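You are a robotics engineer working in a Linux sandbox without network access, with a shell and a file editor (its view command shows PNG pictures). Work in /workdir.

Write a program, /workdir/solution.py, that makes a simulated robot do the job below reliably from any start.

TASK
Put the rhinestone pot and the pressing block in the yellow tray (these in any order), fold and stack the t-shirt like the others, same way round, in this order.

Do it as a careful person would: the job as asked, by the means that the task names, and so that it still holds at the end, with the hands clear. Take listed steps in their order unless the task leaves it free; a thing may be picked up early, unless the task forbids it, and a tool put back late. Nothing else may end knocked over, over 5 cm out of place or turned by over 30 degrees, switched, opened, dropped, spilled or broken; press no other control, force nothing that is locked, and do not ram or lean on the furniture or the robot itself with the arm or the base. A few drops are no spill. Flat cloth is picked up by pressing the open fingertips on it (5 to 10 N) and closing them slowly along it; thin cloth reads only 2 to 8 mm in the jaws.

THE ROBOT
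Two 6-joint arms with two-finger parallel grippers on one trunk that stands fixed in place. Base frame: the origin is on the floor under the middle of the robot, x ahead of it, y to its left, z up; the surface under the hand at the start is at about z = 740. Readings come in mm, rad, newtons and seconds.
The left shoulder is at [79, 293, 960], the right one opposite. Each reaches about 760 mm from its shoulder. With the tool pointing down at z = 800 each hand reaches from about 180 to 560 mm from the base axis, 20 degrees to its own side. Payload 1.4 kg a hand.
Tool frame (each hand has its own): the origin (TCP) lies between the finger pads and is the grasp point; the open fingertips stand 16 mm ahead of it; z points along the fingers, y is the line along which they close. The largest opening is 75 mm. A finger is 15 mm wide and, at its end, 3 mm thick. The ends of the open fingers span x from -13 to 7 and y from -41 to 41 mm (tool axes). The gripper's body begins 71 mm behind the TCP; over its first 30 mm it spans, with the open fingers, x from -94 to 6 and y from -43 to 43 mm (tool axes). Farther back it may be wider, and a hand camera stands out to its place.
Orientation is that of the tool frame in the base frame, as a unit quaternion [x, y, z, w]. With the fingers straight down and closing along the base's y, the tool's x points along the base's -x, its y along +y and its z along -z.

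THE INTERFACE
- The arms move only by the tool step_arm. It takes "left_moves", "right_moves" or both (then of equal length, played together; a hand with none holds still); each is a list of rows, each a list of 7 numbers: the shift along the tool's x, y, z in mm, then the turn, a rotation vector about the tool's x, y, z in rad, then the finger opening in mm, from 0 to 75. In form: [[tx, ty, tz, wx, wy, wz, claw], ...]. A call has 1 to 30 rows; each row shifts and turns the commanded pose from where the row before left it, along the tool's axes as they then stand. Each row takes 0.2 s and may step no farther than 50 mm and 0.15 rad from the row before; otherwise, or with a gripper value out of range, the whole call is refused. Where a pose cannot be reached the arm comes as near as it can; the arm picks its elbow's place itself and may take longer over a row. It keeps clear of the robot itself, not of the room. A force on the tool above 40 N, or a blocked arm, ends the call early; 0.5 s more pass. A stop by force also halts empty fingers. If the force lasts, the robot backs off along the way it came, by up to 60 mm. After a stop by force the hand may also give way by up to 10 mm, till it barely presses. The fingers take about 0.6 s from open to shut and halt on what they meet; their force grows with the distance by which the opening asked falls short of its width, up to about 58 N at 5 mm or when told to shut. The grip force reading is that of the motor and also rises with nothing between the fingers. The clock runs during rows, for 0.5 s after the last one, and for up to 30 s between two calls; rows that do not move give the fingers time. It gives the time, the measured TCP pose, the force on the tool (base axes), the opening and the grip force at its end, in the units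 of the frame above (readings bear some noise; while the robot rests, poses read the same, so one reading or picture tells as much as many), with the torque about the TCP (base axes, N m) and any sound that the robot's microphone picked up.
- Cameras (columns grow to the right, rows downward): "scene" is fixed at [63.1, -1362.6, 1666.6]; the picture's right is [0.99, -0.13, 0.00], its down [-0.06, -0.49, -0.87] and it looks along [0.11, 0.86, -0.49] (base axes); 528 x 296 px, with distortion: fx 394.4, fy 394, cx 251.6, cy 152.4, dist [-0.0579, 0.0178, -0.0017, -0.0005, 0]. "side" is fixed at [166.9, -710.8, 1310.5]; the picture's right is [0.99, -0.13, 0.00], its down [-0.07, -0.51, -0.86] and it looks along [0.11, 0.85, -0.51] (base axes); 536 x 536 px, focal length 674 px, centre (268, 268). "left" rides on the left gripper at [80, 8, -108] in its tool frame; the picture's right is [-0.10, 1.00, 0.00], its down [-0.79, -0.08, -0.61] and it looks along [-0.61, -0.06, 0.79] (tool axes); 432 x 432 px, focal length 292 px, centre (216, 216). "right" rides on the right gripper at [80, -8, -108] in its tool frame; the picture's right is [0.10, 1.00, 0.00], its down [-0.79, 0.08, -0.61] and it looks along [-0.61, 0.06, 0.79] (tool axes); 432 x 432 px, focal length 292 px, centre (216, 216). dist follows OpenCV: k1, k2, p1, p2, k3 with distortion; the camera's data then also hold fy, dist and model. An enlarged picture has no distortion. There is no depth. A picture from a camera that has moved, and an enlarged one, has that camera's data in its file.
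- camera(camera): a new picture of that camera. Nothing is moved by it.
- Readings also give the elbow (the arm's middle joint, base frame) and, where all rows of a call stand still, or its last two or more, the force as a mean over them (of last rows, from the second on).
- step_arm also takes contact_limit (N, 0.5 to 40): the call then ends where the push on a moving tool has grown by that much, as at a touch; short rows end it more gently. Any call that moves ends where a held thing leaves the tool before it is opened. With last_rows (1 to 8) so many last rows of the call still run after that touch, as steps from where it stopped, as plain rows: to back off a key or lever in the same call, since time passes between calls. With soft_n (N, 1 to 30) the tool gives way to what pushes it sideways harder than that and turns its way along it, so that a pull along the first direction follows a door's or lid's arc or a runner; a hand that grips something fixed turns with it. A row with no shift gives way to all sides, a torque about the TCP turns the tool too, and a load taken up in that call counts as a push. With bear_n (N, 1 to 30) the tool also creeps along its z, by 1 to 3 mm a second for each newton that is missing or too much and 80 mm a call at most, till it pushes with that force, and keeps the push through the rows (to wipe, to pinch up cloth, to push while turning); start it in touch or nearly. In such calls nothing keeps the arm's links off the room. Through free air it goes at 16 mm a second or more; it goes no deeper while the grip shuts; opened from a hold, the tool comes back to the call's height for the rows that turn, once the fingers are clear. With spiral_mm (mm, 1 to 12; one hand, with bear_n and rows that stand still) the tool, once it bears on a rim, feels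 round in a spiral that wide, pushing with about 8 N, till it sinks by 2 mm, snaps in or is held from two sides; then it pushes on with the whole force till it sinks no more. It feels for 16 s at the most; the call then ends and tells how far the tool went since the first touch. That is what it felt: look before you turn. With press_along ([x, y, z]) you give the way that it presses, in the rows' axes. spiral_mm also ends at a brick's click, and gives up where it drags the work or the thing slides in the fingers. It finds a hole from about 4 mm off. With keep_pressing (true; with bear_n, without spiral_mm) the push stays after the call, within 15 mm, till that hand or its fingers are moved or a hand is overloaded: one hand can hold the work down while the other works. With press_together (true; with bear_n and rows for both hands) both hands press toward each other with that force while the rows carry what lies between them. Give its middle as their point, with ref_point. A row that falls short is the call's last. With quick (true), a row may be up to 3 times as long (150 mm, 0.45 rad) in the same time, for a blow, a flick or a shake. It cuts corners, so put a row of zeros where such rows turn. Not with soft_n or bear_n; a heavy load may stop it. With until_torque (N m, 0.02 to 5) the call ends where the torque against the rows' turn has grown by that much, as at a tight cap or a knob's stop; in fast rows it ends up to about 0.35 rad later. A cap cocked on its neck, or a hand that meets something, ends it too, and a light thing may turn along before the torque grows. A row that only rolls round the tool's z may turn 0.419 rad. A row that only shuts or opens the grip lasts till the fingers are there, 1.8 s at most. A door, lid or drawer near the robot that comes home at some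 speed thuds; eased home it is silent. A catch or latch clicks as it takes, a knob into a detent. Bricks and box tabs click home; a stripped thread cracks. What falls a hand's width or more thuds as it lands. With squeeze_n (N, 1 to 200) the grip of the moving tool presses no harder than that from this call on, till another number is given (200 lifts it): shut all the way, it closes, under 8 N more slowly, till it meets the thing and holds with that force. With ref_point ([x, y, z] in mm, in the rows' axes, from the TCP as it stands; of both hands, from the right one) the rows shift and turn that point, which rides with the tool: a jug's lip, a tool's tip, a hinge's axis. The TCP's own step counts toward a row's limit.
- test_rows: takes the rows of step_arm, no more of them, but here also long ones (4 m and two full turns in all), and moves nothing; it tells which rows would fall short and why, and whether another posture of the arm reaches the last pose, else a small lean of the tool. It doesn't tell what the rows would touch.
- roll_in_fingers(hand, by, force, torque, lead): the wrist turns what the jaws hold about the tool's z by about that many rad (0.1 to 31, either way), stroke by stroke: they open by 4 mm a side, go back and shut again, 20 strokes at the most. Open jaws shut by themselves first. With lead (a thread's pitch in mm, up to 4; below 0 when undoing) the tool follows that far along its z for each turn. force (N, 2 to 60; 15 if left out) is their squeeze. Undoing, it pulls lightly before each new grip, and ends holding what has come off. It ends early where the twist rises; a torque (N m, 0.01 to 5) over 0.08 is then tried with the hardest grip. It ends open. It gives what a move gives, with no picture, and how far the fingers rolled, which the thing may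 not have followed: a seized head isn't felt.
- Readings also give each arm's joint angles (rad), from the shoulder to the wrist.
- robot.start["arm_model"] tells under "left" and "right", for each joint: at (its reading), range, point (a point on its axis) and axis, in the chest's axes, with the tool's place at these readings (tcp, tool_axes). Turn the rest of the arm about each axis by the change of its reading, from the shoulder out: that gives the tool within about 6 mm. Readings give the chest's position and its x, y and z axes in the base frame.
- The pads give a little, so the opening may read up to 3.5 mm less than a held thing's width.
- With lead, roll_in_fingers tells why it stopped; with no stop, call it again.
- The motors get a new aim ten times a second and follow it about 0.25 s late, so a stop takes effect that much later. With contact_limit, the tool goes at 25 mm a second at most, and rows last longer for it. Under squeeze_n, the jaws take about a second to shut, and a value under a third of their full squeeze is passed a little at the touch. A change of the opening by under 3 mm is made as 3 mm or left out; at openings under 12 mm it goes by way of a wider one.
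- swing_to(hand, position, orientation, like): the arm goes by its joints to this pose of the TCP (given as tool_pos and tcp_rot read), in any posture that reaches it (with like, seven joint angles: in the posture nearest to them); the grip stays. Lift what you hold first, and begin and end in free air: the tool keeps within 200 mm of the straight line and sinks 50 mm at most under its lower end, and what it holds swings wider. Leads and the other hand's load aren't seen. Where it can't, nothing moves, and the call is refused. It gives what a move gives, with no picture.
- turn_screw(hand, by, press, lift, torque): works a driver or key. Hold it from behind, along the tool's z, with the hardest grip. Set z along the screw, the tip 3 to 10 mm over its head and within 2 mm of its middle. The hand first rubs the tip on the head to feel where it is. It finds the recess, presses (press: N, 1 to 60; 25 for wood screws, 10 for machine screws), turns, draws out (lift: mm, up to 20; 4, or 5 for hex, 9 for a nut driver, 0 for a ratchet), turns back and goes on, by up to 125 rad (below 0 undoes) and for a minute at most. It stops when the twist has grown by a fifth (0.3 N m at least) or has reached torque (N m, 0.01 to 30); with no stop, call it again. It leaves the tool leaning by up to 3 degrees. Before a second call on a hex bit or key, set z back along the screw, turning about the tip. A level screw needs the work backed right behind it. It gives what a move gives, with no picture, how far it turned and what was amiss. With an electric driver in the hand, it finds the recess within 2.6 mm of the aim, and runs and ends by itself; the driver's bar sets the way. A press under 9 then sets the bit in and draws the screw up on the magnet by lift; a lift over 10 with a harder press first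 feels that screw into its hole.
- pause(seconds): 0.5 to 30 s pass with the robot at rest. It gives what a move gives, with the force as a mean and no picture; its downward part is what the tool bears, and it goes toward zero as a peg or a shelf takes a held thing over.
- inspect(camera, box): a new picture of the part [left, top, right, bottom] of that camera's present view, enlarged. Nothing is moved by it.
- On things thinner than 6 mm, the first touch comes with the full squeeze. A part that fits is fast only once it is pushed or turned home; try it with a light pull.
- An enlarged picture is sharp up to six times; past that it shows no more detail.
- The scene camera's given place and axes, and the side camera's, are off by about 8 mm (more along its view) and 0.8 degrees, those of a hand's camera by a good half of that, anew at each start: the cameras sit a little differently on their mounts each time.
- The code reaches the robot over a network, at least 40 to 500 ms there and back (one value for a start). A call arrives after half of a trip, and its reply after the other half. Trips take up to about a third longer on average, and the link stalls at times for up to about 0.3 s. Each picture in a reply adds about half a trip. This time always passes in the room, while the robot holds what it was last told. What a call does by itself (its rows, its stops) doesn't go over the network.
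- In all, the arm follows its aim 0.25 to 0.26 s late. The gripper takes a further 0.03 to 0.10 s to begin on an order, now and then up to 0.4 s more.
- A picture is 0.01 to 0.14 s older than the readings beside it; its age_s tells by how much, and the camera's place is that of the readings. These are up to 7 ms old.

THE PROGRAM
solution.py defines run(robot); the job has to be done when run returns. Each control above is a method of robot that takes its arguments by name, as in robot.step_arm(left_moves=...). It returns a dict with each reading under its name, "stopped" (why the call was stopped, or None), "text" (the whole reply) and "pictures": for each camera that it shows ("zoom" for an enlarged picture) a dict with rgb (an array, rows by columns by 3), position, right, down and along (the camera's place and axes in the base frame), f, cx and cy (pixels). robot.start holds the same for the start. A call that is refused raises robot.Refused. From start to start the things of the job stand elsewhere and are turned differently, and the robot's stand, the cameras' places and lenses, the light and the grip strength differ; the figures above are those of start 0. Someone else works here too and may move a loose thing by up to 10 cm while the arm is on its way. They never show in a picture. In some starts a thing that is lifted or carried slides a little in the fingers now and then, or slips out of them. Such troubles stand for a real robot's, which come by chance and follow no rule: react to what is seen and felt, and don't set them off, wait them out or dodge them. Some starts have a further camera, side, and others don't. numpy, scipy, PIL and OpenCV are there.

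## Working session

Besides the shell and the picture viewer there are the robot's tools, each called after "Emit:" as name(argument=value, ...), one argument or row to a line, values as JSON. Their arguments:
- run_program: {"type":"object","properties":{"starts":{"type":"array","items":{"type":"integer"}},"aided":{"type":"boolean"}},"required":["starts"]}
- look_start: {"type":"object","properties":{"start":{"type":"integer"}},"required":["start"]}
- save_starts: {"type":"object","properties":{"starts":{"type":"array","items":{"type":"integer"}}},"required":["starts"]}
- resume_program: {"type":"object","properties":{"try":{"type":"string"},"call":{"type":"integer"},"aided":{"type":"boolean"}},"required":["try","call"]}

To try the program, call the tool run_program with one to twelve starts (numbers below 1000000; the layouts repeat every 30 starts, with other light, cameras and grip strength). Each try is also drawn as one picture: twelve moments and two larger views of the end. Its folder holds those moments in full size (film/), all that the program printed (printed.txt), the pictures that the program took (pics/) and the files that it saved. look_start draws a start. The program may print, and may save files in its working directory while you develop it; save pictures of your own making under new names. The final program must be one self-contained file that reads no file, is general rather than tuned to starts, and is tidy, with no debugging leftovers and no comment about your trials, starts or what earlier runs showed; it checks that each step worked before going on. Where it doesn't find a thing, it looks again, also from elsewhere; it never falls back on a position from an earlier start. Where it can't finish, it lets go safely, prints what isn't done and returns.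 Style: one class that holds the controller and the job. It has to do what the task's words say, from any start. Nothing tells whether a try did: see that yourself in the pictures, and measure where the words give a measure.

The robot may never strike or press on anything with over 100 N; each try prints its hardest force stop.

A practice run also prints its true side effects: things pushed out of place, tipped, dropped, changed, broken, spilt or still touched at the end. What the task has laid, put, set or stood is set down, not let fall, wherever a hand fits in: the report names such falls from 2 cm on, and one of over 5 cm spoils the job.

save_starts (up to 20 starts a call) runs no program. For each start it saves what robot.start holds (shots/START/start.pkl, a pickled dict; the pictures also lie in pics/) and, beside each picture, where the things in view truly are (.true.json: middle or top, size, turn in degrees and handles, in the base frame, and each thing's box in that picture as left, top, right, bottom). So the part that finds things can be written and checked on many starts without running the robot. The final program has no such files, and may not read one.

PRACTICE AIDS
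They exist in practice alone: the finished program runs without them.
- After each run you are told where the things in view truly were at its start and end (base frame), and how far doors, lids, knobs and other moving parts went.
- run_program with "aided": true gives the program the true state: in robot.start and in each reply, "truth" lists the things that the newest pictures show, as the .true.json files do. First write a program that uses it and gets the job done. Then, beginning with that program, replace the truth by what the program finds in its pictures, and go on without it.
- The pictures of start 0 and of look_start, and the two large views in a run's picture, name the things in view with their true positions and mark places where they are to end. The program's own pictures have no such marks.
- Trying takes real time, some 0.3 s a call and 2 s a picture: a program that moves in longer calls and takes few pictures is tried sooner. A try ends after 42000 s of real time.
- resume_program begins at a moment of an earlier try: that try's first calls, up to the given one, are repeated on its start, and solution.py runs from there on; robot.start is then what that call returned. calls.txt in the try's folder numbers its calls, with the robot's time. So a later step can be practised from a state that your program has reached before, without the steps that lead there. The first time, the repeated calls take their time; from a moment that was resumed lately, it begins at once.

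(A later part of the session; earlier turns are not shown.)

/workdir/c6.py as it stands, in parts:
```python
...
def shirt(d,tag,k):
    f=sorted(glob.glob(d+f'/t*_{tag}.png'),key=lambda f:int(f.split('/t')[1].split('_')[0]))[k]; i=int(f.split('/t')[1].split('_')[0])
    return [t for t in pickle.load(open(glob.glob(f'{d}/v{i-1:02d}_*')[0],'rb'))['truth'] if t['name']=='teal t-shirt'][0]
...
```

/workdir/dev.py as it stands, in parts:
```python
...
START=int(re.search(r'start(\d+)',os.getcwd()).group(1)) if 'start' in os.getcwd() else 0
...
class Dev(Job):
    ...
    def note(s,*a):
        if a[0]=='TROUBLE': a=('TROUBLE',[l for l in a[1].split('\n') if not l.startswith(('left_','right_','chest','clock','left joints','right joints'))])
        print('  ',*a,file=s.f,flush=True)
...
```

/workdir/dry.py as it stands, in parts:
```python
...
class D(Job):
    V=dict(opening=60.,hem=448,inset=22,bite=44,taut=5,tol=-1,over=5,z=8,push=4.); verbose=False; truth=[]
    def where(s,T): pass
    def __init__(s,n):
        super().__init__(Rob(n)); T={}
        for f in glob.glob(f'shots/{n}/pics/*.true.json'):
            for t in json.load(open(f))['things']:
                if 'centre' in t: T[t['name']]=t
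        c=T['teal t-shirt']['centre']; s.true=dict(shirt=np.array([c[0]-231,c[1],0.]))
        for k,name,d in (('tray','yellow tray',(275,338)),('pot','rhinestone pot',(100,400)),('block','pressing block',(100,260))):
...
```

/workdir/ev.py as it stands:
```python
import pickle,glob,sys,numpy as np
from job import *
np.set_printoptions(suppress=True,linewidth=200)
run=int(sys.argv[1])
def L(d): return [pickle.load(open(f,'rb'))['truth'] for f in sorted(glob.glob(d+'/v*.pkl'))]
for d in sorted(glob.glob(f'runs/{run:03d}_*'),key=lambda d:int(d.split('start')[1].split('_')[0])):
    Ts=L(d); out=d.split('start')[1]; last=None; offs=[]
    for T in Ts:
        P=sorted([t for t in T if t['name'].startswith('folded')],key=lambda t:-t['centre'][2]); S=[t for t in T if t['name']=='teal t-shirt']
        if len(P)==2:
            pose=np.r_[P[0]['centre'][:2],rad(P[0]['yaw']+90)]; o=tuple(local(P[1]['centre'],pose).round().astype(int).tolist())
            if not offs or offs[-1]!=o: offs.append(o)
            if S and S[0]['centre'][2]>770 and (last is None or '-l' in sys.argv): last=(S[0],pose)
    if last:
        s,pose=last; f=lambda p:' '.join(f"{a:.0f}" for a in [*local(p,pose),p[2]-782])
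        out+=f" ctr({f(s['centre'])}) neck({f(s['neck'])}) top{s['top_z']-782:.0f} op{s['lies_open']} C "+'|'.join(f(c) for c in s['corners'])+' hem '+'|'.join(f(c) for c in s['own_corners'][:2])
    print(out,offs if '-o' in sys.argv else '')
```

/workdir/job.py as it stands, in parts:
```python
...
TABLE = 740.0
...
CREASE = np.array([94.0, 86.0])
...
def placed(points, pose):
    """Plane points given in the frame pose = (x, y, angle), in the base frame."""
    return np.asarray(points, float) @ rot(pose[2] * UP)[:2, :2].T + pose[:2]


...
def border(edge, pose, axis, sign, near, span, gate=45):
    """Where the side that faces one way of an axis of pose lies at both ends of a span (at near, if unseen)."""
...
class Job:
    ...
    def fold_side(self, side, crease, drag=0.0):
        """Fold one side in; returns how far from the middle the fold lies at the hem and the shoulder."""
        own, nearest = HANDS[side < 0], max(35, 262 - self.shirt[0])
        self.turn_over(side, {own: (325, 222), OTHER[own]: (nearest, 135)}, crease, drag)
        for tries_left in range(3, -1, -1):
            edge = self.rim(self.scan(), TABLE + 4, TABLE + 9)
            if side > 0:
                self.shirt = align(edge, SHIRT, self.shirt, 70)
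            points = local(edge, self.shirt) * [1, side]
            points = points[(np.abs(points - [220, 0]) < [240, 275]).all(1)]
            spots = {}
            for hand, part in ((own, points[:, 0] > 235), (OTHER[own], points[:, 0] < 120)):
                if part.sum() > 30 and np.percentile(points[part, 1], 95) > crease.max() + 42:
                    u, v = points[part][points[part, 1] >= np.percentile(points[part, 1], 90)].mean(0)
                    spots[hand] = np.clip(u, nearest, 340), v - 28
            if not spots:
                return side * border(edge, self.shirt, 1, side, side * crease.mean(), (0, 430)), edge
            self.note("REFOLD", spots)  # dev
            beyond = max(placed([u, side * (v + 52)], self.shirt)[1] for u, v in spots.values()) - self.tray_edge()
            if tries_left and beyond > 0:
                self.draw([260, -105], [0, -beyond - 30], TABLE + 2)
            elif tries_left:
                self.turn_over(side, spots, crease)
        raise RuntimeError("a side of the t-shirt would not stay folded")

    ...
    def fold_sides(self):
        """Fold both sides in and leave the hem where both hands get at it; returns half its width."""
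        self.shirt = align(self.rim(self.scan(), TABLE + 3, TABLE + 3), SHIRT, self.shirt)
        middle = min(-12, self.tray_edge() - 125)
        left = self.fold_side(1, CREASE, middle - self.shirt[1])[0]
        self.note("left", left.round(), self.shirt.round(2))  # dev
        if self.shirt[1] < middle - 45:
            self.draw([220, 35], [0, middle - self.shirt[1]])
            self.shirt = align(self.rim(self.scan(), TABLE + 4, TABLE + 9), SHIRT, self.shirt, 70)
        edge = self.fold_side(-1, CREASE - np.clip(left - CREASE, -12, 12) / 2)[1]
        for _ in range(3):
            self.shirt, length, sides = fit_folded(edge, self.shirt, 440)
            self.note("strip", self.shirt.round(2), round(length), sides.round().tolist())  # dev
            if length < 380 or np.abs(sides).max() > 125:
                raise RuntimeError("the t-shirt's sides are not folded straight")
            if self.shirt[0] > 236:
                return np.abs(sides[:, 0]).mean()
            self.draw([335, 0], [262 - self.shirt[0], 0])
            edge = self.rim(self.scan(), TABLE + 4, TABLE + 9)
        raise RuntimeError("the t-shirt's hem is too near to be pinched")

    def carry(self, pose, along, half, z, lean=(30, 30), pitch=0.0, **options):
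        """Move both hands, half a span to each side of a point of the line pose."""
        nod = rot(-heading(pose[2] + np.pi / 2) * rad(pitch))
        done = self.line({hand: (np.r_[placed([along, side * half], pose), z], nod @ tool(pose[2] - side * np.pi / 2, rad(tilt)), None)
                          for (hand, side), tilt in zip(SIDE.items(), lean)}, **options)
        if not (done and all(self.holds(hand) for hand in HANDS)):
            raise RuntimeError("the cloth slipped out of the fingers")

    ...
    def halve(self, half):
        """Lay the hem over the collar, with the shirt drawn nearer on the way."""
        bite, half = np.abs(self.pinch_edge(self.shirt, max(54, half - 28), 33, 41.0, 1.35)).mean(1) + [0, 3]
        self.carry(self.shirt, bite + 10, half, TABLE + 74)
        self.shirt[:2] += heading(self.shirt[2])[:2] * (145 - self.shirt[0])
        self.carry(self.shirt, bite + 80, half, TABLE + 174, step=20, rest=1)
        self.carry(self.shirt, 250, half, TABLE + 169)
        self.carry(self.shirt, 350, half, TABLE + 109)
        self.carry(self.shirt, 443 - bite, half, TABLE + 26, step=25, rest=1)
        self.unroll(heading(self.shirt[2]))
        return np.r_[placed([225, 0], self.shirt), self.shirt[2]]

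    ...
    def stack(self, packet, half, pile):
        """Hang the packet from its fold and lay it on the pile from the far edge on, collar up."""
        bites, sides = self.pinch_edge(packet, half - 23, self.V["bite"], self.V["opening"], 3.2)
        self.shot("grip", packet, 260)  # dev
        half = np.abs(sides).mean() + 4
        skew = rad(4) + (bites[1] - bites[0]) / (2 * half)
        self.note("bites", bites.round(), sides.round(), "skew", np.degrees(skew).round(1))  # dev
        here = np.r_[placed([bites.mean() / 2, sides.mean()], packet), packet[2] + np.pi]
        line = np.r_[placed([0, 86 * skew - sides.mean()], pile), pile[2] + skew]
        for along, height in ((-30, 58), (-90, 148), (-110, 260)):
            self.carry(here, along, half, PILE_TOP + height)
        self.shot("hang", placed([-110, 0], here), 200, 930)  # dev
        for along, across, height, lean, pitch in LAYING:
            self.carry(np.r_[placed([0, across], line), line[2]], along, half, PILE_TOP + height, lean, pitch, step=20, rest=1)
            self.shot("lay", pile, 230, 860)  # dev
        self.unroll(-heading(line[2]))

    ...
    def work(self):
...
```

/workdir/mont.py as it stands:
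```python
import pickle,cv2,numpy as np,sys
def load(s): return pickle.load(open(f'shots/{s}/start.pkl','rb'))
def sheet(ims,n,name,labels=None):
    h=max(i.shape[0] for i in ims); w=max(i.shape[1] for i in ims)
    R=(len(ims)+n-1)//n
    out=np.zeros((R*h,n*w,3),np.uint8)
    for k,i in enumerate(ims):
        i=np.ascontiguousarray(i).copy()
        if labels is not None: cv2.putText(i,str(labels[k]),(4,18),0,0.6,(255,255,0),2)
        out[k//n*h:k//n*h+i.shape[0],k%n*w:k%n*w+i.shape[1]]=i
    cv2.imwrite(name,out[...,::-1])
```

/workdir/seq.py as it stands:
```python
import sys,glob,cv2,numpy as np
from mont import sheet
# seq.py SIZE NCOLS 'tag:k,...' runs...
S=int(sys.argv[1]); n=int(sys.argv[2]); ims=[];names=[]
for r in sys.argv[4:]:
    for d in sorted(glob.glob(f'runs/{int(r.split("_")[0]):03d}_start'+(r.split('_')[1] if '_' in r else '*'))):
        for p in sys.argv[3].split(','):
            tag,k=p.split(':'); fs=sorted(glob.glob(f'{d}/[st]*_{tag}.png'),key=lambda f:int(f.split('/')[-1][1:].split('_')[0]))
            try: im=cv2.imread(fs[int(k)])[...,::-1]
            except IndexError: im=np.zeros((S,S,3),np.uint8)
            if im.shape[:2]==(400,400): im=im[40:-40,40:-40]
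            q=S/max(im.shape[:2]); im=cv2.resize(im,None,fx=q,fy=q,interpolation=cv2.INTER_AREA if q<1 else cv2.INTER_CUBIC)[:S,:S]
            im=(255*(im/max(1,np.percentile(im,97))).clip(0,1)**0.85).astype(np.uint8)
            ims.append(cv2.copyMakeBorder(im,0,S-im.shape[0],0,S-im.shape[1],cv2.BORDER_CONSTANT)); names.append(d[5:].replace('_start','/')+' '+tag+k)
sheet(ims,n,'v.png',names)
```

```bash
cd /workdir && grep -n -B6 -A8 "TROUBLE" runs/026_start127/log.txt | cut -c1-210; grep -n -B5 -A6 "TROUBLE" runs/026_start129/log.txt | cut -c1-190; grep -n "step_arm" runs/026_start127/calls.txt | tail -3 | cut -c1-200
```

```text
201-   TRUTH [441.0, -8.0, 753.0] neck [331.0, -11.0, 742.0] top 785.0 open 0.25
202-   packet [546. -16.] 175.0 226 [[86.0, 90.0], [-91.0, -86.0]]
203-   shove [ 481. -586.] 21.0 [ 410. -247.] 9.0 -9
204-[1693s c367.4] shove r p[ 518 -712  876] err[-2  2  6] ypr[-68  25 -23] F[-2.1  1.3 -0.3] w74.8 g0.1
205-[1695s c370.3] shove r p[ 525 -715  760] err[ 6 -0 13] ypr[-64  16 -29] F[-0.1  0.3  0.8] w74.8 g0.0
206-[1697s c372.3] shove r p[ 514 -688  754] err[ 6 -3  7] ypr[-66  12 -23] F[-1.3  0.6 -0.5] w74.8 g0.1
207:   TROUBLE ['stops so far: 1, the hardest at 40 N', 'stopped in row 18 (right hand): the force on the tool passed its limit at 40 N (the readings are from after the stop); the commanded pose is now the meas
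208-[1705s c378.1] shove r p[ 474 -580  747] err[  57 -230    0] ypr[-74   1   0] F[-0.6 -0.7  0.2] w74.8 g0.0
209-[1707s c379.9] shove r p[ 481 -609  757] err[0 3 3] ypr[-73   2  -7] F[-0.9  0.3 -0.3] w74.8 g0.0
210-[1708s c381.7] shove r p[ 482 -617  868] err[ -1  -0 -12] ypr[-72   5 -15] F[0.5 0.7 0.1] w74.8 g0.0
211-[1711s c384.7] peek r p[ 334 -455 1018] err[-1 -1 -1] ypr[-13   8  -1] F[ 0.8 -0.6  0.8] w74.8 g0.0
212-   match pile [ 445. -480.] 20.0 0.68
213-   TRUTH [441.0, -8.0, 753.0] neck [331.0, -11.0, 742.0] top 785.0 open 0.25
214-   TRUTH pile [([440.0, -473.0], 20.0), ([453.0, -476.0], 18.0)]
215-   shove [ 443. -478.] 21.0 [ 410. -247.] 9.0 -18
131-[654s c271.9] park l p[256 349 945] err[-4 -1  0] ypr[ 1 -1  0] F[0.8 0.2 0.9] w75.1 g0.0
132-[657s c275.7] peek r p[ 361  -56 1048] err[-4 -4 -2] ypr[15 23  6] F[-1.3 -0.7 -1.2] w75.1 g0.1
133-   TRUTH [498.0, -30.0, 744.0] neck [695.0, 20.0, 742.0] top 767.0 open 0.74
134-   left [78. 63.] [2.6505e+02 8.7500e+00 8.0000e-02]
135-[660s c279.8] park r p[ 261 -449  946] err[1 1 1] ypr[-1  0  0] F[ 0.9 -0.9  0.7] w75.1 g0.2
136:   TROUBLE ['left hand out of reach, approached as far as the arm can: row 18 (row 18: the arm would meet the other arm; short by 5.0 mm and 0.0 rad)']
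137-[666s c287.9] pinch l p[ 311 -143  806] err[-1 -0  1] ypr[ 6  0 -2] F[-0.4 -0.7  1 ] w40.0 g0.0
138-[666s c287.9] pinch r p[ 606 -207  812] err[-2 -1  4] ypr[ 5 21  2] F[-2.3 -0.3 -0.3] w40.0 g0.0
139-[666s c287.9] pinch l p[ 311 -143  806] err[-1 -0  1] ypr[ 6  0 -2] F[-0.4 -0.7  1 ] w40.0 g0.0
140-[666s c287.9] pinch r p[ 606 -207  812] err[-2 -1  4] ypr[ 5 21  2] F[-2.3 -0.3 -0.3] w40.0 g0.0
141-[671s c289.7] pinch r p[ 603 -209  754] err[-5 -2 -1] ypr[ 4 19  1] F[-2.3 -0.2  0.6] w40.0 g0.0
142-[671s c289.7] pinch l p[ 307 -139  748] err[-6  4 -4] ypr[ 6 -1  1] F[-0.8  3.2  0.4] w40.0 g0.0
232:232 510.2 s step_arm
233:233 516.4 s step_arm
235:235 518.7 s step_arm
```

```bash
cd /workdir && cp job.py old/job_026.py && python - <<'E'
s=open('job.py').read()
def rep(a,b,n=1):
    global s
    assert s.count(a)==n,(a,s.count(a))
    s=s.replace(a,b)
rep('''        """Fold one side in; returns how far from the middle the fold lies at the hem and the shoulder."""''','''        """Fold one side in, and again what still sticks out; returns the cloth's outline."""''')
rep('''                return side * border(edge, self.shirt, 1, side, side * crease.mean(), (0, 430)), edge''','''                self.note("left" if side > 0 else "right", (side * border(edge, self.shirt, 1, side, side * crease.mean(), (0, 430))).round(), self.shirt.round(2).tolist())  # dev
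                return edge''')
rep('''        left = self.fold_side(1, CREASE, middle - self.shirt[1])[0]
        self.note("left", left.round(), self.shirt.round(2))  # dev
''','''        self.fold_side(1, self.V["crease"], middle - self.shirt[1])
''')
rep('''self.fold_side(-1, CREASE - np.clip(left - CREASE, -12, 12) / 2)[1]''','''self.fold_side(-1, self.V["crease"] + 6)''')
rep('''        self.carry(self.shirt, 250, half, TABLE + 169)
        self.carry(self.shirt, 350, half, TABLE + 109)
        self.carry(self.shirt, 443 - bite, half, TABLE + 26, step=25, rest=1)
''','''        line = np.r_[placed([0, 5], self.shirt), self.shirt[2]]
        self.carry(line, 250, half, TABLE + 169)
        self.carry(line, 350, half, TABLE + 109)
        self.carry(line, 443 - bite, half, TABLE + 26, step=25, rest=1)
''')
rep('skew = rad(4) +','skew = rad(3) +')
rep('self.V["bite"], self.V["opening"]','43, 59.0')
open('job.py','w').write(s)
s=open('dry.py').read()
s=s.replace("V=dict(opening=60.,","V=dict(crease=np.array([82.,90.]),opening=60.,")
open('dry.py','w').write(s)
E
cat > t.py <<'E'
STARTS=[145,148,149,150,151,152,153,154,156,157,159,160]
def run(robot):
    k=STARTS.index(START)
    Dev.V=dict(crease=np.array([(80.,90.),(87.,88.)][k%2]))
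    d=Dev(robot); d.note(Dev.V)
    try: d.work()
    except Exception: d.note(traceback.format_exc()); print('CRASH')
E
cat job.py dev.py t.py > solution.py; python dry.py 2 3 20 2>&1 | tail
```

```text
2 shove JUMP right 0.43
```

Emit:
run_program(
  starts=[145,148,149,150,151,152,153,154,156,157,159,160],
  aided=true,
)

```text
start 145: the program ran to its end; ended at 436 s after 215 calls; force stops 0; side effects: none; picture: runs/027_start145/film.png
truly, at the start (base frame, mm): rhinestone pot middle [448.0, 155.0, 756.0], turned 12.0 degrees; yellow tray top [587.0, 168.0, 744.0], turned -90.0 degrees; pressing block middle [350.0, 262.0, 753.0], turned -175.0 degrees; teal t-shirt middle [543.0, -170.0, 742.0], its own corners (two of the hem, then the upper outer ends) [[312.0, -337.0, 742.0], [312.0, -4.0, 742.0], [658.0, 82.0, 743.0], [658.0, -422.0, 743.0]], the middle of its top edge [746.0, -170.0, 742.0], 100% lying open; yellow tray middle [587.0, 168.0, 752.0], turned -90.0 degrees
truly, at the end (base frame, mm): rhinestone pot middle [631.0, 167.0, 760.0], turned 10.0 degrees; yellow tray top [587.0, 168.0, 744.0], turned -90.0 degrees; pressing block middle [560.0, 171.0, 757.0], turned -180.0 degrees; teal t-shirt middle [440.0, -511.0, 795.0], its own corners (two of the hem, then the upper outer ends) [[535.0, -470.0, 790.0], [550.0, -547.0, 789.0], [489.0, -455.0, 805.0], [479.0, -572.0, 796.0]], the middle of its top edge [549.0, -537.0, 791.0], 26% lying open; folded teal t-shirt middle [461.0, -518.0, 771.0], turned -94.0 degrees; folded teal t-shirt middle [472.0, -520.0, 750.0], turned -94.0 degrees; yellow tray middle [587.0, 168.0, 752.0], turned -90.0 degrees

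start 148: the program ran to its end; ended at 460 s after 223 calls; force stops 0; side effects: none; picture: runs/027_start148/film.png
truly, at the start (base frame, mm): rhinestone pot middle [365.0, 118.0, 756.0], turned 109.0 degrees; yellow tray top [537.0, 168.0, 744.0], turned -90.0 degrees; pressing block middle [445.0, 55.0, 753.0], turned -81.0 degrees; teal t-shirt middle [493.0, -170.0, 742.0], its own corners (two of the hem, then the upper outer ends) [[262.0, -337.0, 742.0], [262.0, -4.0, 742.0], [608.0, 82.0, 743.0], [608.0, -422.0, 743.0]], the middle of its top edge [696.0, -170.0, 742.0], 100% lying open; yellow tray middle [537.0, 168.0, 752.0], turned -90.0 degrees
truly, at the end (base frame, mm): rhinestone pot middle [585.0, 168.0, 760.0], turned 109.0 degrees; yellow tray top [537.0, 168.0, 744.0], turned -90.0 degrees; pressing block middle [511.0, 167.0, 757.0], turned 0.0 degrees; teal t-shirt middle [394.0, -514.0, 796.0], its own corners (two of the hem, then the upper outer ends) [[463.0, -479.0, 785.0], [489.0, -579.0, 788.0], [484.0, -483.0, 783.0], [431.0, -567.0, 794.0]], the middle of its top edge [508.0, -489.0, 783.0], 28% lying open; folded teal t-shirt middle [419.0, -513.0, 771.0], turned -93.0 degrees; folded teal t-shirt middle [429.0, -515.0, 750.0], turned -92.0 degrees; yellow tray middle [537.0, 168.0, 752.0], turned -90.0 degrees

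start 149: the program ran to its end; ended at 447 s after 231 calls; force stops 0; side effects: none; picture: runs/027_start149/film.png
truly, at the start (base frame, mm): rhinestone pot middle [546.0, 283.0, 756.0], turned -20.0 degrees; yellow tray top [587.0, 168.0, 744.0], turned -90.0 degrees; pressing block middle [375.0, 134.0, 753.0], turned -12.0 degrees; teal t-shirt middle [543.0, -170.0, 742.0], its own corners (two of the hem, then the upper outer ends) [[312.0, -337.0, 742.0], [312.0, -4.0, 742.0], [658.0, 82.0, 743.0], [658.0, -422.0, 743.0]], the middle of its top edge [746.0, -170.0, 742.0], 100% lying open; yellow tray middle [587.0, 168.0, 752.0], turned -90.0 degrees
truly, at the end (base frame, mm): rhinestone pot middle [633.0, 173.0, 760.0], turned -17.0 degrees; yellow tray top [587.0, 168.0, 744.0], turned -90.0 degrees; pressing block middle [562.0, 168.0, 757.0], turned -1.0 degrees; teal t-shirt middle [436.0, -535.0, 796.0], its own corners (two of the hem, then the upper outer ends) [[531.0, -478.0, 785.0], [512.0, -551.0, 798.0], [483.0, -481.0, 800.0], [461.0, -571.0, 796.0]], the middle of its top edge [554.0, -537.0, 783.0], 27% lying open; folded teal t-shirt middle [454.0, -541.0, 771.0], turned -90.0 degrees; folded teal t-shirt middle [465.0, -542.0, 750.0], turned -91.0 degrees; yellow tray middle [587.0, 168.0, 752.0], turned -90.0 degrees

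start 150: the program ran to its end; ended at 464 s after 238 calls; force stops 0; side effects: none; picture: runs/027_start150/film.png
truly, at the start (base frame, mm): rhinestone pot middle [247.0, 198.0, 756.0], turned -102.0 degrees; yellow tray top [487.0, 168.0, 744.0], turned -90.0 degrees; pressing block middle [283.0, 103.0, 753.0], turned 147.0 degrees; teal t-shirt middle [443.0, -170.0, 742.0], its own corners (two of the hem, then the upper outer ends) [[212.0, -337.0, 742.0], [212.0, -4.0, 742.0], [558.0, 82.0, 743.0], [558.0, -422.0, 743.0]], the middle of its top edge [646.0, -170.0, 742.0], 100% lying open; yellow tray middle [487.0, 168.0, 752.0], turned -90.0 degrees
truly, at the end (base frame, mm): rhinestone pot middle [530.0, 166.0, 760.0], turned -12.0 degrees; yellow tray top [487.0, 168.0, 744.0], turned -90.0 degrees; pressing block middle [461.0, 167.0, 757.0], turned 180.0 degrees; teal t-shirt middle [412.0, -577.0, 794.0], its own corners (two of the hem, then the upper outer ends) [[451.0, -514.0, 785.0], [512.0, -574.0, 795.0], [411.0, -504.0, 800.0], [491.0, -589.0, 794.0]], the middle of its top edge [515.0, -510.0, 783.0], 28% lying open; folded teal t-shirt middle [422.0, -573.0, 771.0], turned -52.0 degrees; folded teal t-shirt middle [428.0, -568.0, 750.0], turned -52.0 degrees; yellow tray middle [487.0, 168.0, 752.0], turned -90.0 degrees

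start 151: the program ran to its end; ended at 430 s after 215 calls; force stops 0; side effects: none; picture: runs/027_start151/film.png
truly, at the start (base frame, mm): rhinestone pot middle [299.0, 292.0, 756.0], turned 113.0 degrees; yellow tray top [482.0, 294.0, 744.0], turned 62.0 degrees; pressing block middle [327.0, 201.0, 753.0], turned -105.0 degrees; teal t-shirt middle [493.0, -70.0, 742.0], its own corners (two of the hem, then the upper outer ends) [[262.0, -237.0, 742.0], [262.0, 96.0, 742.0], [608.0, 182.0, 743.0], [608.0, -322.0, 743.0]], the middle of its top edge [696.0, -70.0, 742.0], 100% lying open; yellow tray middle [482.0, 294.0, 752.0], turned 62.0 degrees
truly, at the end (base frame, mm): rhinestone pot middle [526.0, 273.0, 760.0], turned 113.0 degrees; yellow tray top [482.0, 294.0, 744.0], turned 62.0 degrees; pressing block middle [457.0, 313.0, 757.0], turned -30.0 degrees; teal t-shirt middle [470.0, -447.0, 794.0], its own corners (two of the hem, then the upper outer ends) [[573.0, -419.0, 786.0], [536.0, -519.0, 785.0], [541.0, -441.0, 792.0], [497.0, -482.0, 791.0]], the middle of its top edge [580.0, -484.0, 783.0], 30% lying open; folded teal t-shirt middle [472.0, -450.0, 771.0], turned -107.0 degrees; folded teal t-shirt middle [481.0, -455.0, 750.0], turned -108.0 degrees; yellow tray middle [482.0, 294.0, 752.0], turned 62.0 degrees

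start 152: the program ran to its end; ended at 433 s after 220 calls; force stops 0; side effects: none; picture: runs/027_start152/film.png
truly, at the start (base frame, mm): rhinestone pot middle [457.0, 309.0, 756.0], turned -174.0 degrees; yellow tray top [587.0, 218.0, 744.0], turned -90.0 degrees; pressing block middle [384.0, 151.0, 753.0], turned 147.0 degrees; teal t-shirt middle [543.0, -120.0, 742.0], its own corners (two of the hem, then the upper outer ends) [[312.0, -287.0, 742.0], [312.0, 46.0, 742.0], [658.0, 132.0, 743.0], [658.0, -372.0, 743.0]], the middle of its top edge [746.0, -120.0, 742.0], 100% lying open; yellow tray middle [587.0, 218.0, 752.0], turned -90.0 degrees
truly, at the end (base frame, mm): rhinestone pot middle [632.0, 230.0, 760.0], turned -172.0 degrees; yellow tray top [587.0, 219.0, 744.0], turned -90.0 degrees; pressing block middle [563.0, 216.0, 757.0], turned 180.0 degrees; teal t-shirt middle [498.0, -522.0, 795.0], its own corners (two of the hem, then the upper outer ends) [[595.0, -473.0, 787.0], [573.0, -593.0, 787.0], [566.0, -506.0, 801.0], [548.0, -556.0, 794.0]], the middle of its top edge [610.0, -538.0, 782.0], 29% lying open; folded teal t-shirt middle [497.0, -522.0, 771.0], turned -98.0 degrees; folded teal t-shirt middle [508.0, -529.0, 750.0], turned -99.0 degrees; yellow tray middle [587.0, 219.0, 752.0], turned -90.0 degrees

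start 153: the program ran to its end; ended at 514 s after 223 calls; force stops 0; side effects: none; picture: runs/027_start153/film.png
truly, at the start (base frame, mm): rhinestone pot middle [350.0, 287.0, 756.0], turned -122.0 degrees; yellow tray top [487.0, 318.0, 744.0], turned -90.0 degrees; pressing block middle [293.0, 425.0, 753.0], turned -49.0 degrees; teal t-shirt middle [443.0, -20.0, 742.0], its own corners (two of the hem, then the upper outer ends) [[212.0, -187.0, 742.0], [212.0, 146.0, 742.0], [558.0, 232.0, 743.0], [558.0, -272.0, 743.0]], the middle of its top edge [646.0, -20.0, 742.0], 100% lying open; yellow tray middle [487.0, 318.0, 752.0], turned -90.0 degrees
truly, at the end (base frame, mm): rhinestone pot middle [535.0, 319.0, 760.0], turned -119.0 degrees; yellow tray top [487.0, 318.0, 744.0], turned -90.0 degrees; pressing block middle [458.0, 321.0, 757.0], turned 1.0 degrees; teal t-shirt middle [485.0, -399.0, 795.0], its own corners (two of the hem, then the upper outer ends) [[586.0, -373.0, 787.0], [587.0, -434.0, 786.0], [538.0, -337.0, 806.0], [508.0, -447.0, 790.0]], the middle of its top edge [597.0, -399.0, 783.0], 25% lying open; yellow tray middle [487.0, 318.0, 752.0], turned -90.0 degrees; folded teal t-shirt middle [510.0, -408.0, 771.0], turned -97.0 degrees; folded teal t-shirt middle [520.0, -414.0, 750.0], turned -97.0 degrees

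start 154: the program ran to its end; ended at 443 s after 223 calls; force stops 0; side effects: none; picture: runs/027_start154/film.png
truly, at the start (base frame, mm): rhinestone pot middle [345.0, 410.0, 756.0], turned 151.0 degrees; yellow tray top [487.0, 318.0, 744.0], turned -90.0 degrees; pressing block middle [311.0, 236.0, 753.0], turned -24.0 degrees; teal t-shirt middle [443.0, -20.0, 742.0], its own corners (two of the hem, then the upper outer ends) [[212.0, -187.0, 742.0], [212.0, 146.0, 742.0], [558.0, 232.0, 743.0], [558.0, -272.0, 743.0]], the middle of its top edge [646.0, -20.0, 742.0], 100% lying open; yellow tray middle [487.0, 318.0, 752.0], turned -90.0 degrees
truly, at the end (base frame, mm): rhinestone pot middle [534.0, 321.0, 760.0], turned 151.0 degrees; yellow tray top [487.0, 318.0, 744.0], turned -90.0 degrees; pressing block middle [466.0, 321.0, 757.0], turned -1.0 degrees; teal t-shirt middle [397.0, -427.0, 795.0], its own corners (two of the hem, then the upper outer ends) [[485.0, -405.0, 788.0], [456.0, -497.0, 797.0], [471.0, -382.0, 798.0], [429.0, -488.0, 799.0]], the middle of its top edge [509.0, -449.0, 783.0], 26% lying open; folded teal t-shirt middle [413.0, -426.0, 771.0], turned -99.0 degrees; folded teal t-shirt middle [424.0, -435.0, 750.0], turned -99.0 degrees; yellow tray middle [487.0, 318.0, 752.0], turned -90.0 degrees

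start 156: the program ran to its end; ended at 444 s after 217 calls; force stops 0; side effects: none; picture: runs/027_start156/film.png
truly, at the start (base frame, mm): rhinestone pot middle [507.0, 419.0, 756.0], turned -152.0 degrees; yellow tray top [587.0, 268.0, 744.0], turned -90.0 degrees; pressing block middle [425.0, 195.0, 753.0], turned -82.0 degrees; teal t-shirt middle [543.0, -70.0, 742.0], its own corners (two of the hem, then the upper outer ends) [[312.0, -237.0, 742.0], [312.0, 96.0, 742.0], [658.0, 182.0, 743.0], [658.0, -322.0, 743.0]], the middle of its top edge [746.0, -70.0, 742.0], 100% lying open; yellow tray middle [587.0, 268.0, 752.0], turned -90.0 degrees
truly, at the end (base frame, mm): rhinestone pot middle [630.0, 270.0, 760.0], turned -152.0 degrees; yellow tray top [587.0, 268.0, 744.0], turned -90.0 degrees; pressing block middle [559.0, 270.0, 757.0], turned -1.0 degrees; teal t-shirt middle [450.0, -464.0, 794.0], its own corners (two of the hem, then the upper outer ends) [[530.0, -417.0, 791.0], [556.0, -497.0, 796.0], [511.0, -417.0, 799.0], [501.0, -503.0, 791.0]], the middle of its top edge [557.0, -446.0, 785.0], 28% lying open; folded teal t-shirt middle [463.0, -459.0, 771.0], turned -80.0 degrees; folded teal t-shirt middle [474.0, -453.0, 750.0], turned -80.0 degrees; yellow tray middle [587.0, 268.0, 752.0], turned -90.0 degrees

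start 157: the program ran to its end; ended at 455 s after 228 calls; force stops 0; side effects: none; picture: runs/027_start157/film.png
truly, at the start (base frame, mm): rhinestone pot middle [365.0, 263.0, 756.0], turned 100.0 degrees; yellow tray top [587.0, 168.0, 744.0], turned -90.0 degrees; pressing block middle [417.0, 172.0, 753.0], turned 12.0 degrees; teal t-shirt middle [543.0, -170.0, 742.0], its own corners (two of the hem, then the upper outer ends) [[312.0, -337.0, 742.0], [312.0, -4.0, 742.0], [658.0, 82.0, 743.0], [658.0, -422.0, 743.0]], the middle of its top edge [746.0, -170.0, 742.0], 100% lying open; yellow tray middle [587.0, 168.0, 752.0], turned -90.0 degrees
truly, at the end (base frame, mm): rhinestone pot middle [626.0, 171.0, 760.0], turned 100.0 degrees; yellow tray top [587.0, 168.0, 744.0], turned -90.0 degrees; pressing block middle [560.0, 167.0, 757.0], turned -2.0 degrees; teal t-shirt middle [469.0, -573.0, 795.0], its own corners (two of the hem, then the upper outer ends) [[526.0, -507.0, 784.0], [551.0, -577.0, 796.0], [488.0, -498.0, 805.0], [541.0, -593.0, 801.0]], the middle of its top edge [583.0, -540.0, 783.0], 27% lying open; folded teal t-shirt middle [488.0, -562.0, 771.0], turned -61.0 degrees; folded teal t-shirt middle [497.0, -561.0, 750.0], turned -62.0 degrees; yellow tray middle [587.0, 168.0, 752.0], turned -90.0 degrees

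start 159: the program ran to its end; ended at 424 s after 218 calls; force stops 0; side effects: none; picture: runs/027_start159/film.png
truly, at the start (base frame, mm): rhinestone pot middle [311.0, 150.0, 756.0], turned -5.0 degrees; yellow tray top [537.0, 218.0, 744.0], turned -90.0 degrees; pressing block middle [297.0, 248.0, 753.0], turned -101.0 degrees; teal t-shirt middle [493.0, -120.0, 742.0], its own corners (two of the hem, then the upper outer ends) [[262.0, -287.0, 742.0], [262.0, 46.0, 742.0], [608.0, 132.0, 743.0], [608.0, -372.0, 743.0]], the middle of its top edge [696.0, -120.0, 742.0], 100% lying open; yellow tray middle [537.0, 218.0, 752.0], turned -90.0 degrees
truly, at the end (base frame, mm): rhinestone pot middle [579.0, 223.0, 760.0], turned -3.0 degrees; yellow tray top [537.0, 218.0, 744.0], turned -90.0 degrees; pressing block middle [509.0, 219.0, 757.0], turned -179.0 degrees; teal t-shirt middle [391.0, -487.0, 795.0], its own corners (two of the hem, then the upper outer ends) [[466.0, -446.0, 790.0], [472.0, -507.0, 787.0], [453.0, -441.0, 803.0], [463.0, -527.0, 797.0]], the middle of its top edge [501.0, -519.0, 783.0], 28% lying open; folded teal t-shirt middle [396.0, -488.0, 771.0], turned -90.0 degrees; folded teal t-shirt middle [407.0, -489.0, 750.0], turned -90.0 degrees; yellow tray middle [537.0, 218.0, 752.0], turned -90.0 degrees

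start 160: the program ran to its end; ended at 442 s after 230 calls; force stops 0; side effects: none; picture: runs/027_start160/film.png
truly, at the start (base frame, mm): rhinestone pot middle [259.0, 252.0, 756.0], turned -107.0 degrees; yellow tray top [487.0, 218.0, 744.0], turned -90.0 degrees; pressing block middle [323.0, 155.0, 753.0], turned 10.0 degrees; teal t-shirt middle [443.0, -120.0, 742.0], its own corners (two of the hem, then the upper outer ends) [[212.0, -287.0, 742.0], [212.0, 46.0, 742.0], [558.0, 132.0, 743.0], [558.0, -372.0, 743.0]], the middle of its top edge [646.0, -120.0, 742.0], 100% lying open; yellow tray middle [487.0, 218.0, 752.0], turned -90.0 degrees
truly, at the end (base frame, mm): rhinestone pot middle [527.0, 218.0, 760.0], turned -168.0 degrees; yellow tray top [487.0, 218.0, 744.0], turned -90.0 degrees; pressing block middle [454.0, 219.0, 757.0], turned -1.0 degrees; teal t-shirt middle [447.0, -493.0, 795.0], its own corners (two of the hem, then the upper outer ends) [[524.0, -461.0, 789.0], [538.0, -518.0, 786.0], [520.0, -445.0, 800.0], [502.0, -544.0, 799.0]], the middle of its top edge [563.0, -494.0, 781.0], 27% lying open; folded teal t-shirt middle [448.0, -495.0, 771.0], turned -87.0 degrees; folded teal t-shirt middle [460.0, -493.0, 750.0], turned -87.0 degrees; yellow tray middle [487.0, 218.0, 752.0], turned -90.0 degrees
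```

```bash
cd /workdir && python ev.py 27 -l | cut -c1-150; python c10.py 27; grep -E "TROUBLE|MISSED|REFOLD|TEST" runs/027_*/log.txt | sed 's/runs.027_start//; s/.log.txt//' | cut -c1-200; cat runs/027_*/printed.txt; python c12.py 27;  python st.py 27 330 4 'stack:-1'
```

```text
145 ctr(-21 6 13) neck(89 -13 9) top33 op0.26 C 82 86 16|-122 73 15|-114 -73 17|104 -67 7 hem 70 53 8|91 -23 7 
148 ctr(-25 -2 14) neck(88 29 1) top41 op0.28 C -124 70 26|-114 -78 17|101 -93 9|84 85 1 hem 42 36 3|73 -62 6 
149 ctr(-18 6 14) neck(100 4 1) top37 op0.27 C 91 92 5|-118 82 18|-114 -75 19|97 -77 6 hem 77 63 3|58 -10 16 
150 ctr(-10 3 12) neck(112 -8 1) top35 op0.28 C 99 93 6|-109 79 25|-104 -78 20|111 -89 6 hem 59 29 3|70 -56 13 
151 ctr(-3 2 12) neck(113 -1 1) top34 op0.3 C -101 87 20|-102 -76 13|98 -111 -1|104 99 12 hem 88 59 4|81 -47 3 
152 ctr(1 0 13) neck(114 -0 0) top37 op0.29 C -99 78 19|-101 -77 25|95 -108 -2|105 100 10 hem 90 62 5|85 -60 5 
153 ctr(-26 6 13) neck(85 20 1) top34 op0.25 C 55 102 15|-133 68 21|-106 -83 10|93 -69 16 hem 71 44 5|80 -16 4 
154 ctr(-16 -3 13) neck(98 -8 1) top35 op0.26 C -117 70 28|-111 -74 21|95 -98 9|85 82 6 hem 68 32 6|54 -63 15 
156 ctr(-14 -3 12) neck(95 -4 3) top31 op0.28 C 83 96 12|-113 82 18|-109 -83 8|88 -103 9 hem 73 30 9|85 -54 14 
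157 ctr(-22 -0 13) neck(94 -27 1) top37 op0.27 C 89 83 9|-122 77 17|-122 -73 16|82 -106 1 hem 60 30 2|48 -44 14 
159 ctr(-5 1 13) neck(105 -31 1) top35 op0.28 C -100 74 13|-107 -72 28|90 -109 -6|107 77 13 hem 70 42 8|76 -19 5 
160 ctr(-1 2 13) neck(115 -5 -1) top32 op0.27 C 103 95 5|-99 82 15|-102 -72 14|106 -96 -3 hem 78 30 7|89 -28 4 
148:   MISSED ['left']
start  left(h,s) | strip: neck hem w | dAng | pack0: neck hem | pack-1: neck hem | hang neck hem | end neck hem
027_start145  [ 65  64  14  -2 161  -2  13  24  17  25  45  26  15 -13]
027_start148  [ 69  78  12   1 165  -2   6  12   4   9 -26  12 -29  12]
027_start149  [ 49  84   4   0 164  -4  -1   3  -9  -5  24  -3   9 -23]
027_start150  [ 82  66   1  -2 161  -1  13   0  21   2  14  32   8  14]
027_start151  [ 65  84   6  -1 181   1   8  16  -3   1 -10   8   1  -6]
027_start152  [ 68  93  -3  -6 181  -2  -5   4   0   6   2  10   0  -2]
027_start153  [ 67  72 -24  -9 168  -3 -22 -21  14  15  25  35 -20 -14]
027_start154  [ 72  66   7  -4 161   4  11   7  10   5   8  24   9  16]
027_start156  [ 60  85   1  -1 177   1  -1  -3   8   4   5  21   9  16]
027_start157  [ 62  65  16   0 152   2   7  -2  10   0  34  24  31   7]
027_start159  [ 64  64  -3   1 164   1   6   8  19  16  41  18  34 -10]
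027_start160  [ 70  71   4   6 160   0   4  23   4  20  18  13   6  -1]
              [ 66.  74.   3.  -1. 166.  -0.   3.   6.   8.   8.  15.  18.   6.  -0.] 
              [ 7. 10. 10.  4.  9.  2.  9. 12.  9.  9. 20. 11. 17. 13.]
[-0.21 -0.42  0.32  0.33 -0.36  0.46  0.45  0.19  0.27 -0.04  0.7   0.04  1.   -0.06]Traceback (most recent call last):
  File "/workdir/c10.py", line 19, in <module>
    print(d[5:],re.search(r"'bite': (\d+)",L).group(1),'pile len %.0f | near %.0f far %.0f len %.0f | true fold-neck %.0f shoulders %.0f fold w %.0f | packet %d'%tuple(r))
                ^^^^^^^^^^^^^^^^^^^^^^^^^^^^^^^^^^^
AttributeError: 'NoneType' object has no attribute 'group'
```

View /workdir/v.png

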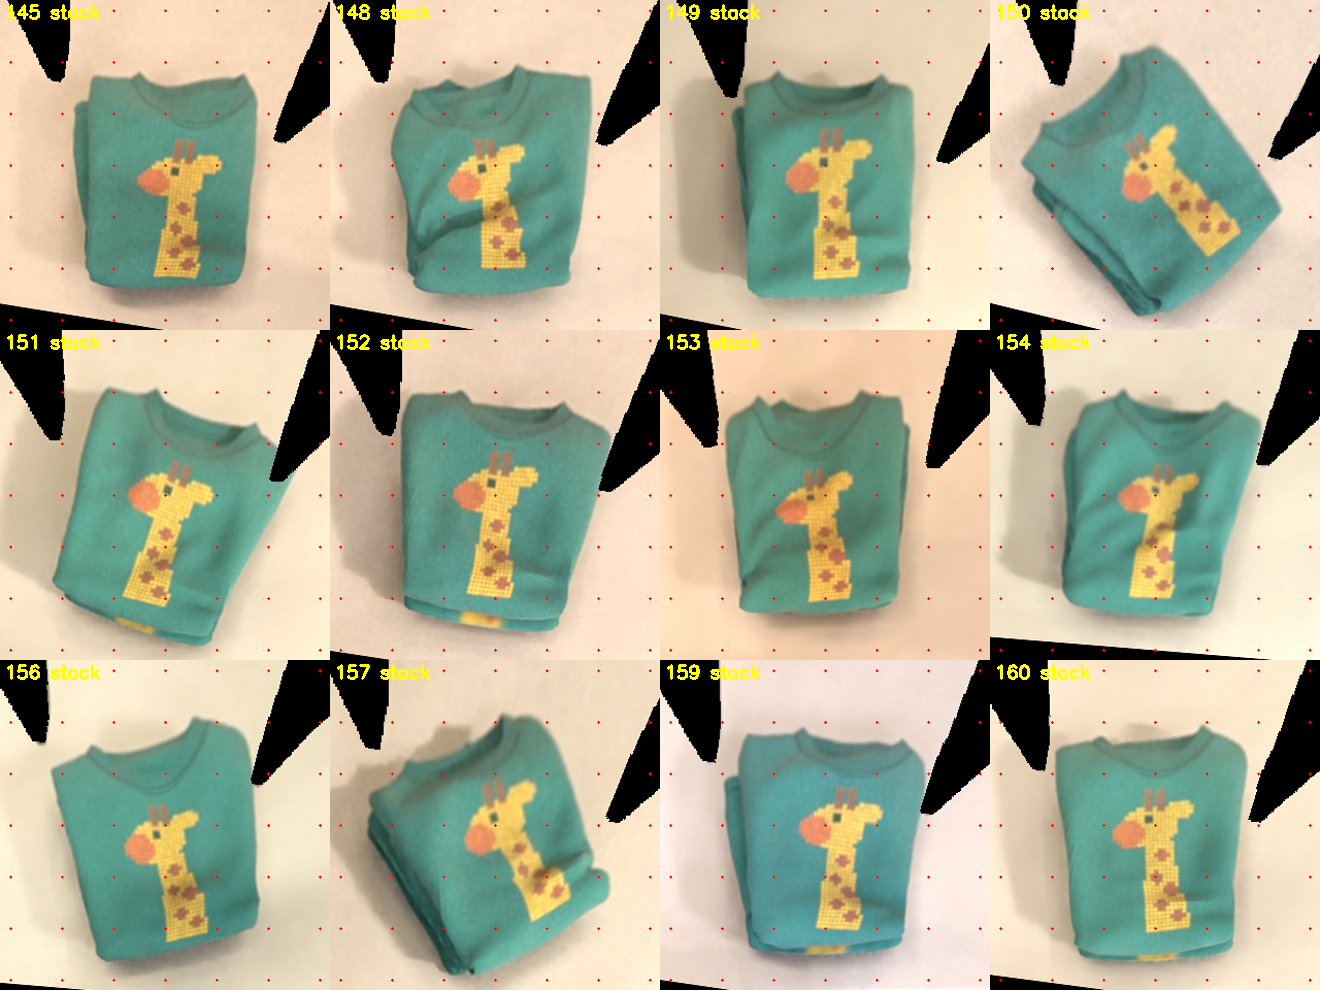

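```bash
cd /workdir && sed -i "s/re.search(r\"'bite': (\\\\d+)\",L).group(1),//" c10.py; python c10.py 27 | tail -13 | cut -c1-120; grep -E "pinch [lr]|MISS|bites|WHERE|packet" runs/027_start148/log.txt | tail -28 | cut -c1-130; echo;  grep -E "pinch [lr]|MISS|bites|WHERE|packet" runs/027_start157/log.txt | tail -15 | cut -c1-130; python seq.py 250 6 'pack:0,pack:-1,grip:0,hang:0,lay:3,lay:5' 27_148 27_157 27_159 27_153
```

```text
027_start145 pile len 211 | near -129 far 100 len 229 | true fold-neck 208 shoulders 181 fold w 146 | packet 218
027_start148 pile len 211 | near -130 far 112 len 242 | true fold-neck 210 shoulders 179 fold w 148 | packet 236
027_start149 pile len 212 | near -126 far 112 len 238 | true fold-neck 216 shoulders 170 fold w 156 | packet 227
027_start150 pile len 209 | near -122 far 122 len 244 | true fold-neck 218 shoulders 182 fold w 155 | packet 240
027_start151 pile len 213 | near -122 far 126 len 249 | true fold-neck 215 shoulders 210 fold w 162 | packet 233
027_start152 pile len 213 | near -117 far 121 len 238 | true fold-neck 213 shoulders 209 fold w 154 | packet 232
027_start153 pile len 212 | near -130 far 105 len 235 | true fold-neck 207 shoulders 178 fold w 152 | packet 216
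027_start154 pile len 210 | near -125 far 110 len 235 | true fold-neck 212 shoulders 181 fold w 143 | packet 226
027_start156 pile len 213 | near -122 far 119 len 241 | true fold-neck 206 shoulders 199 fold w 164 | packet 225
027_start157 pile len 213 | near -130 far 107 len 237 | true fold-neck 217 shoulders 188 fold w 149 | packet 230
027_start159 pile len 209 | near -119 far 122 len 241 | true fold-neck 210 shoulders 188 fold w 145 | packet 225
027_start160 pile len 211 | near -124 far 122 len 246 | true fold-neck 214 shoulders 189 fold w 156 | packet 233
[ 211. -125.  115.  240.  212.  188.  153.  228.] [ 1.  4.  8.  5.  4. 12.  6.  7.]
   packet [565. -25.] 175.0 236 [[83.0, 85.0], [-86.0, -82.0]]
   packet [566. -23.] 175.0 236 [[84.0, 85.0], [-86.0, -83.0]]
[2034s c373.4] pinch l p[554  43 809] err[-4  3 -1] ypr[-93  -1 -30] F[-2.8  0.5 -1.5] w58.8 g0.1
[2034s c373.4] pinch r p[543 -84 812] err[-4 -0  2] ypr[84  3 29] F[-2.9 -0.5 -0.8] w58.8 g0.0
[2045s c374.9] pinch l p[557  38 761] err[-2 -1  4] ypr[-95  -2 -30] F[-2.7  1   0.8] w58.8 g0.0
[2045s c374.9] pinch r p[544 -80 763] err[-3  4  6] ypr[85  3 30] F[0.6 0.3 1.8] w58.8 g0.4
[2078s c376.6] pinch l p[557  39 749] err[-2 -1  2] ypr[-95  -3 -30] F[-2.3  1.6  6 ] w58.8 g0.3
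[2078s c376.6] pinch r p[543 -81 756] err[-4  3  9] ypr[85  2 31] F[ 0.4 -1.3  9.9] w58.8 g0.0
[2116s c378.3] pinch l p[555  37 748] err[-4 -3  1] ypr[-95  -3 -30] F[-3.2  1.1  5.6] w2.6 g51.6
[2116s c378.3] pinch r p[541 -77 756] err[-6  7  9] ypr[85  2 32] F[-1  -0.6 11.3] w6.3 g31.1
[2159s c380.1] pinch l p[556  37 757] err[-3 -3 -4] ypr[-95  -3 -31] F[ 2.2 -0.2  0.1] w2.6 g51.8
[2159s c380.1] pinch r p[543 -76 764] err[-4  8  3] ypr[85  2 32] F[-0.8 -0.2  1.3] w4.8 g51.9
   MISSED ['left']
[2189s c381.4] pinch l p[556  37 759] err[-3 -3 -2] ypr[-95  -3 -31] F[ 3  -1.2 -0.2] w58.5 g0.1
[2207s c382.2] pinch l p[558  35 779] err[-0 -5 -7] ypr[-95  -2 -31] F[ 1.7 -1   0.1] w58.5 g0.0
[2226s c383.2] pinch l p[540  40 769] err[ -6   5 -11] ypr[-95  -5 -30] F[ 3.5 -0.5  0.1] w58.5 g0.1
[2253s c384.6] pinch l p[544  37 757] err[-2  2  0] ypr[-95  -4 -30] F[0.8 0.8 0.8] w58.5 g0.5
[2292s c386.3] pinch l p[541  39 746] err[-4  5 -1] ypr[-95  -4 -29] F[ 1   1.2 10.4] w58.5 g0.0
[2432s c393.1] pinch l p[536  39 745] err[-10   4  -2] ypr[-94  -5 -29] F[-1.8  1.5  9.1] w7.0 g37.0
[2464s c394.6] pinch l p[541  36 754] err[-5  1 -7] ypr[-95  -4 -30] F[-0.9 -0.3 -0.6] w7.0 g36.7
   bites [60. 47.] [-57.  54.] skew -3.2
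   WHERE hands 86,301,256 57,184,262 neck 72,279,67 hem 59,286,98 53,220,71 slv 63,310,172 50,211,131
   WHERE hands 130,57,258 128,-55,263 neck 136,27,74 hem 123,27,108 107,-49,71 slv 125,43,124 120,-44,141
   WHERE hands 128,54,178 120,-56,180 neck 129,31,-9 hem 118,31,25 97,-43,2 slv 121,42,33 109,-43,60
   WHERE hands 66,55,158 59,-58,167 neck 119,28,-14 hem 59,30,3 94,-54,2 slv 85,28,2 74,-54,49
   WHERE hands -3,56,105 -9,-57,117 neck 117,29,-5 hem 49,33,1 90,-56,6 slv 83,32,1 31,-52,20
   WHERE hands -62,53,55 -71,-60,51 neck 94,29,1 hem 43,35,3 75,-61,7 slv 67,33,1 15,-53,11
   WHERE hands -76,52,27 -87,-58,19 neck 87,29,1 hem 42,38,3 72,-61,6 slv 63,33,1 15,-52,12

[1974s c366.6] pinch r p[519 -78 761] err[-4  4  4] ypr[85  3 30] F[1  0.2 1.2] w58.8 g0.3
[2011s c368.2] pinch l p[531  42 750] err[-5 -1  3] ypr[-96  -4 -30] F[ 0.6 -0.1  6.4] w59.1 g0.0
[2011s c368.2] pinch r p[518 -79 754] err[-5  3  7] ypr[85  3 30] F[0.8 0.4 7 ] w58.8 g0.0
[2078s c370.9] pinch l p[530  40 749] err[-7 -4  2] ypr[-97  -5 -30] F[-0.4  0.1  6.8] w6.3 g41.7
[2078s c370.9] pinch r p[515 -76 753] err[-8  6  6] ypr[85  2 31] F[-2  -0.4  8.6] w7.2 g30.9
[2110s c372.4] pinch l p[533  39 758] err[-4 -4 -3] ypr[-97  -5 -31] F[-0.8 -0.5  0.2] w6.3 g40.9
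[2110s c372.4] pinch r p[516 -75 759] err[-7  7 -2] ypr[85  2 31] F[-0.7  0.1  0.5] w7.2 g31.0
   bites [48. 48.] [-58.  57.] skew 3.2
   WHERE hands 85,295,255 53,180,258 neck 64,206,54 hem 44,254,84 41,218,82 slv 65,275,141 30,173,139
   WHERE hands 115,88,260 123,-29,261 neck 130,-5,61 hem 96,33,92 115,-23,82 slv 109,58,138 122,-44,142
   WHERE hands 112,87,176 118,-31,179 neck 134,-10,-23 hem 97,36,6 108,-27,1 slv 110,59,47 117,-41,53
   WHERE hands 47,81,160 57,-36,167 neck 121,-19,-23 hem 87,34,3 68,-33,2 slv 75,59,32 66,-44,33
   WHERE hands -18,70,112 -10,-46,117 neck 122,-21,-16 hem 81,30,3 68,-34,3 slv 60,55,17 53,-48,25
   WHERE hands -76,59,56 -70,-55,51 neck 105,-26,1 hem 65,29,3 56,-39,12 slv 41,54,20 33,-52,20
   WHERE hands -93,59,24 -88,-56,19 neck 96,-31,1 hem 62,29,3 47,-43,15 slv 37,54,22 30,-52,19
```

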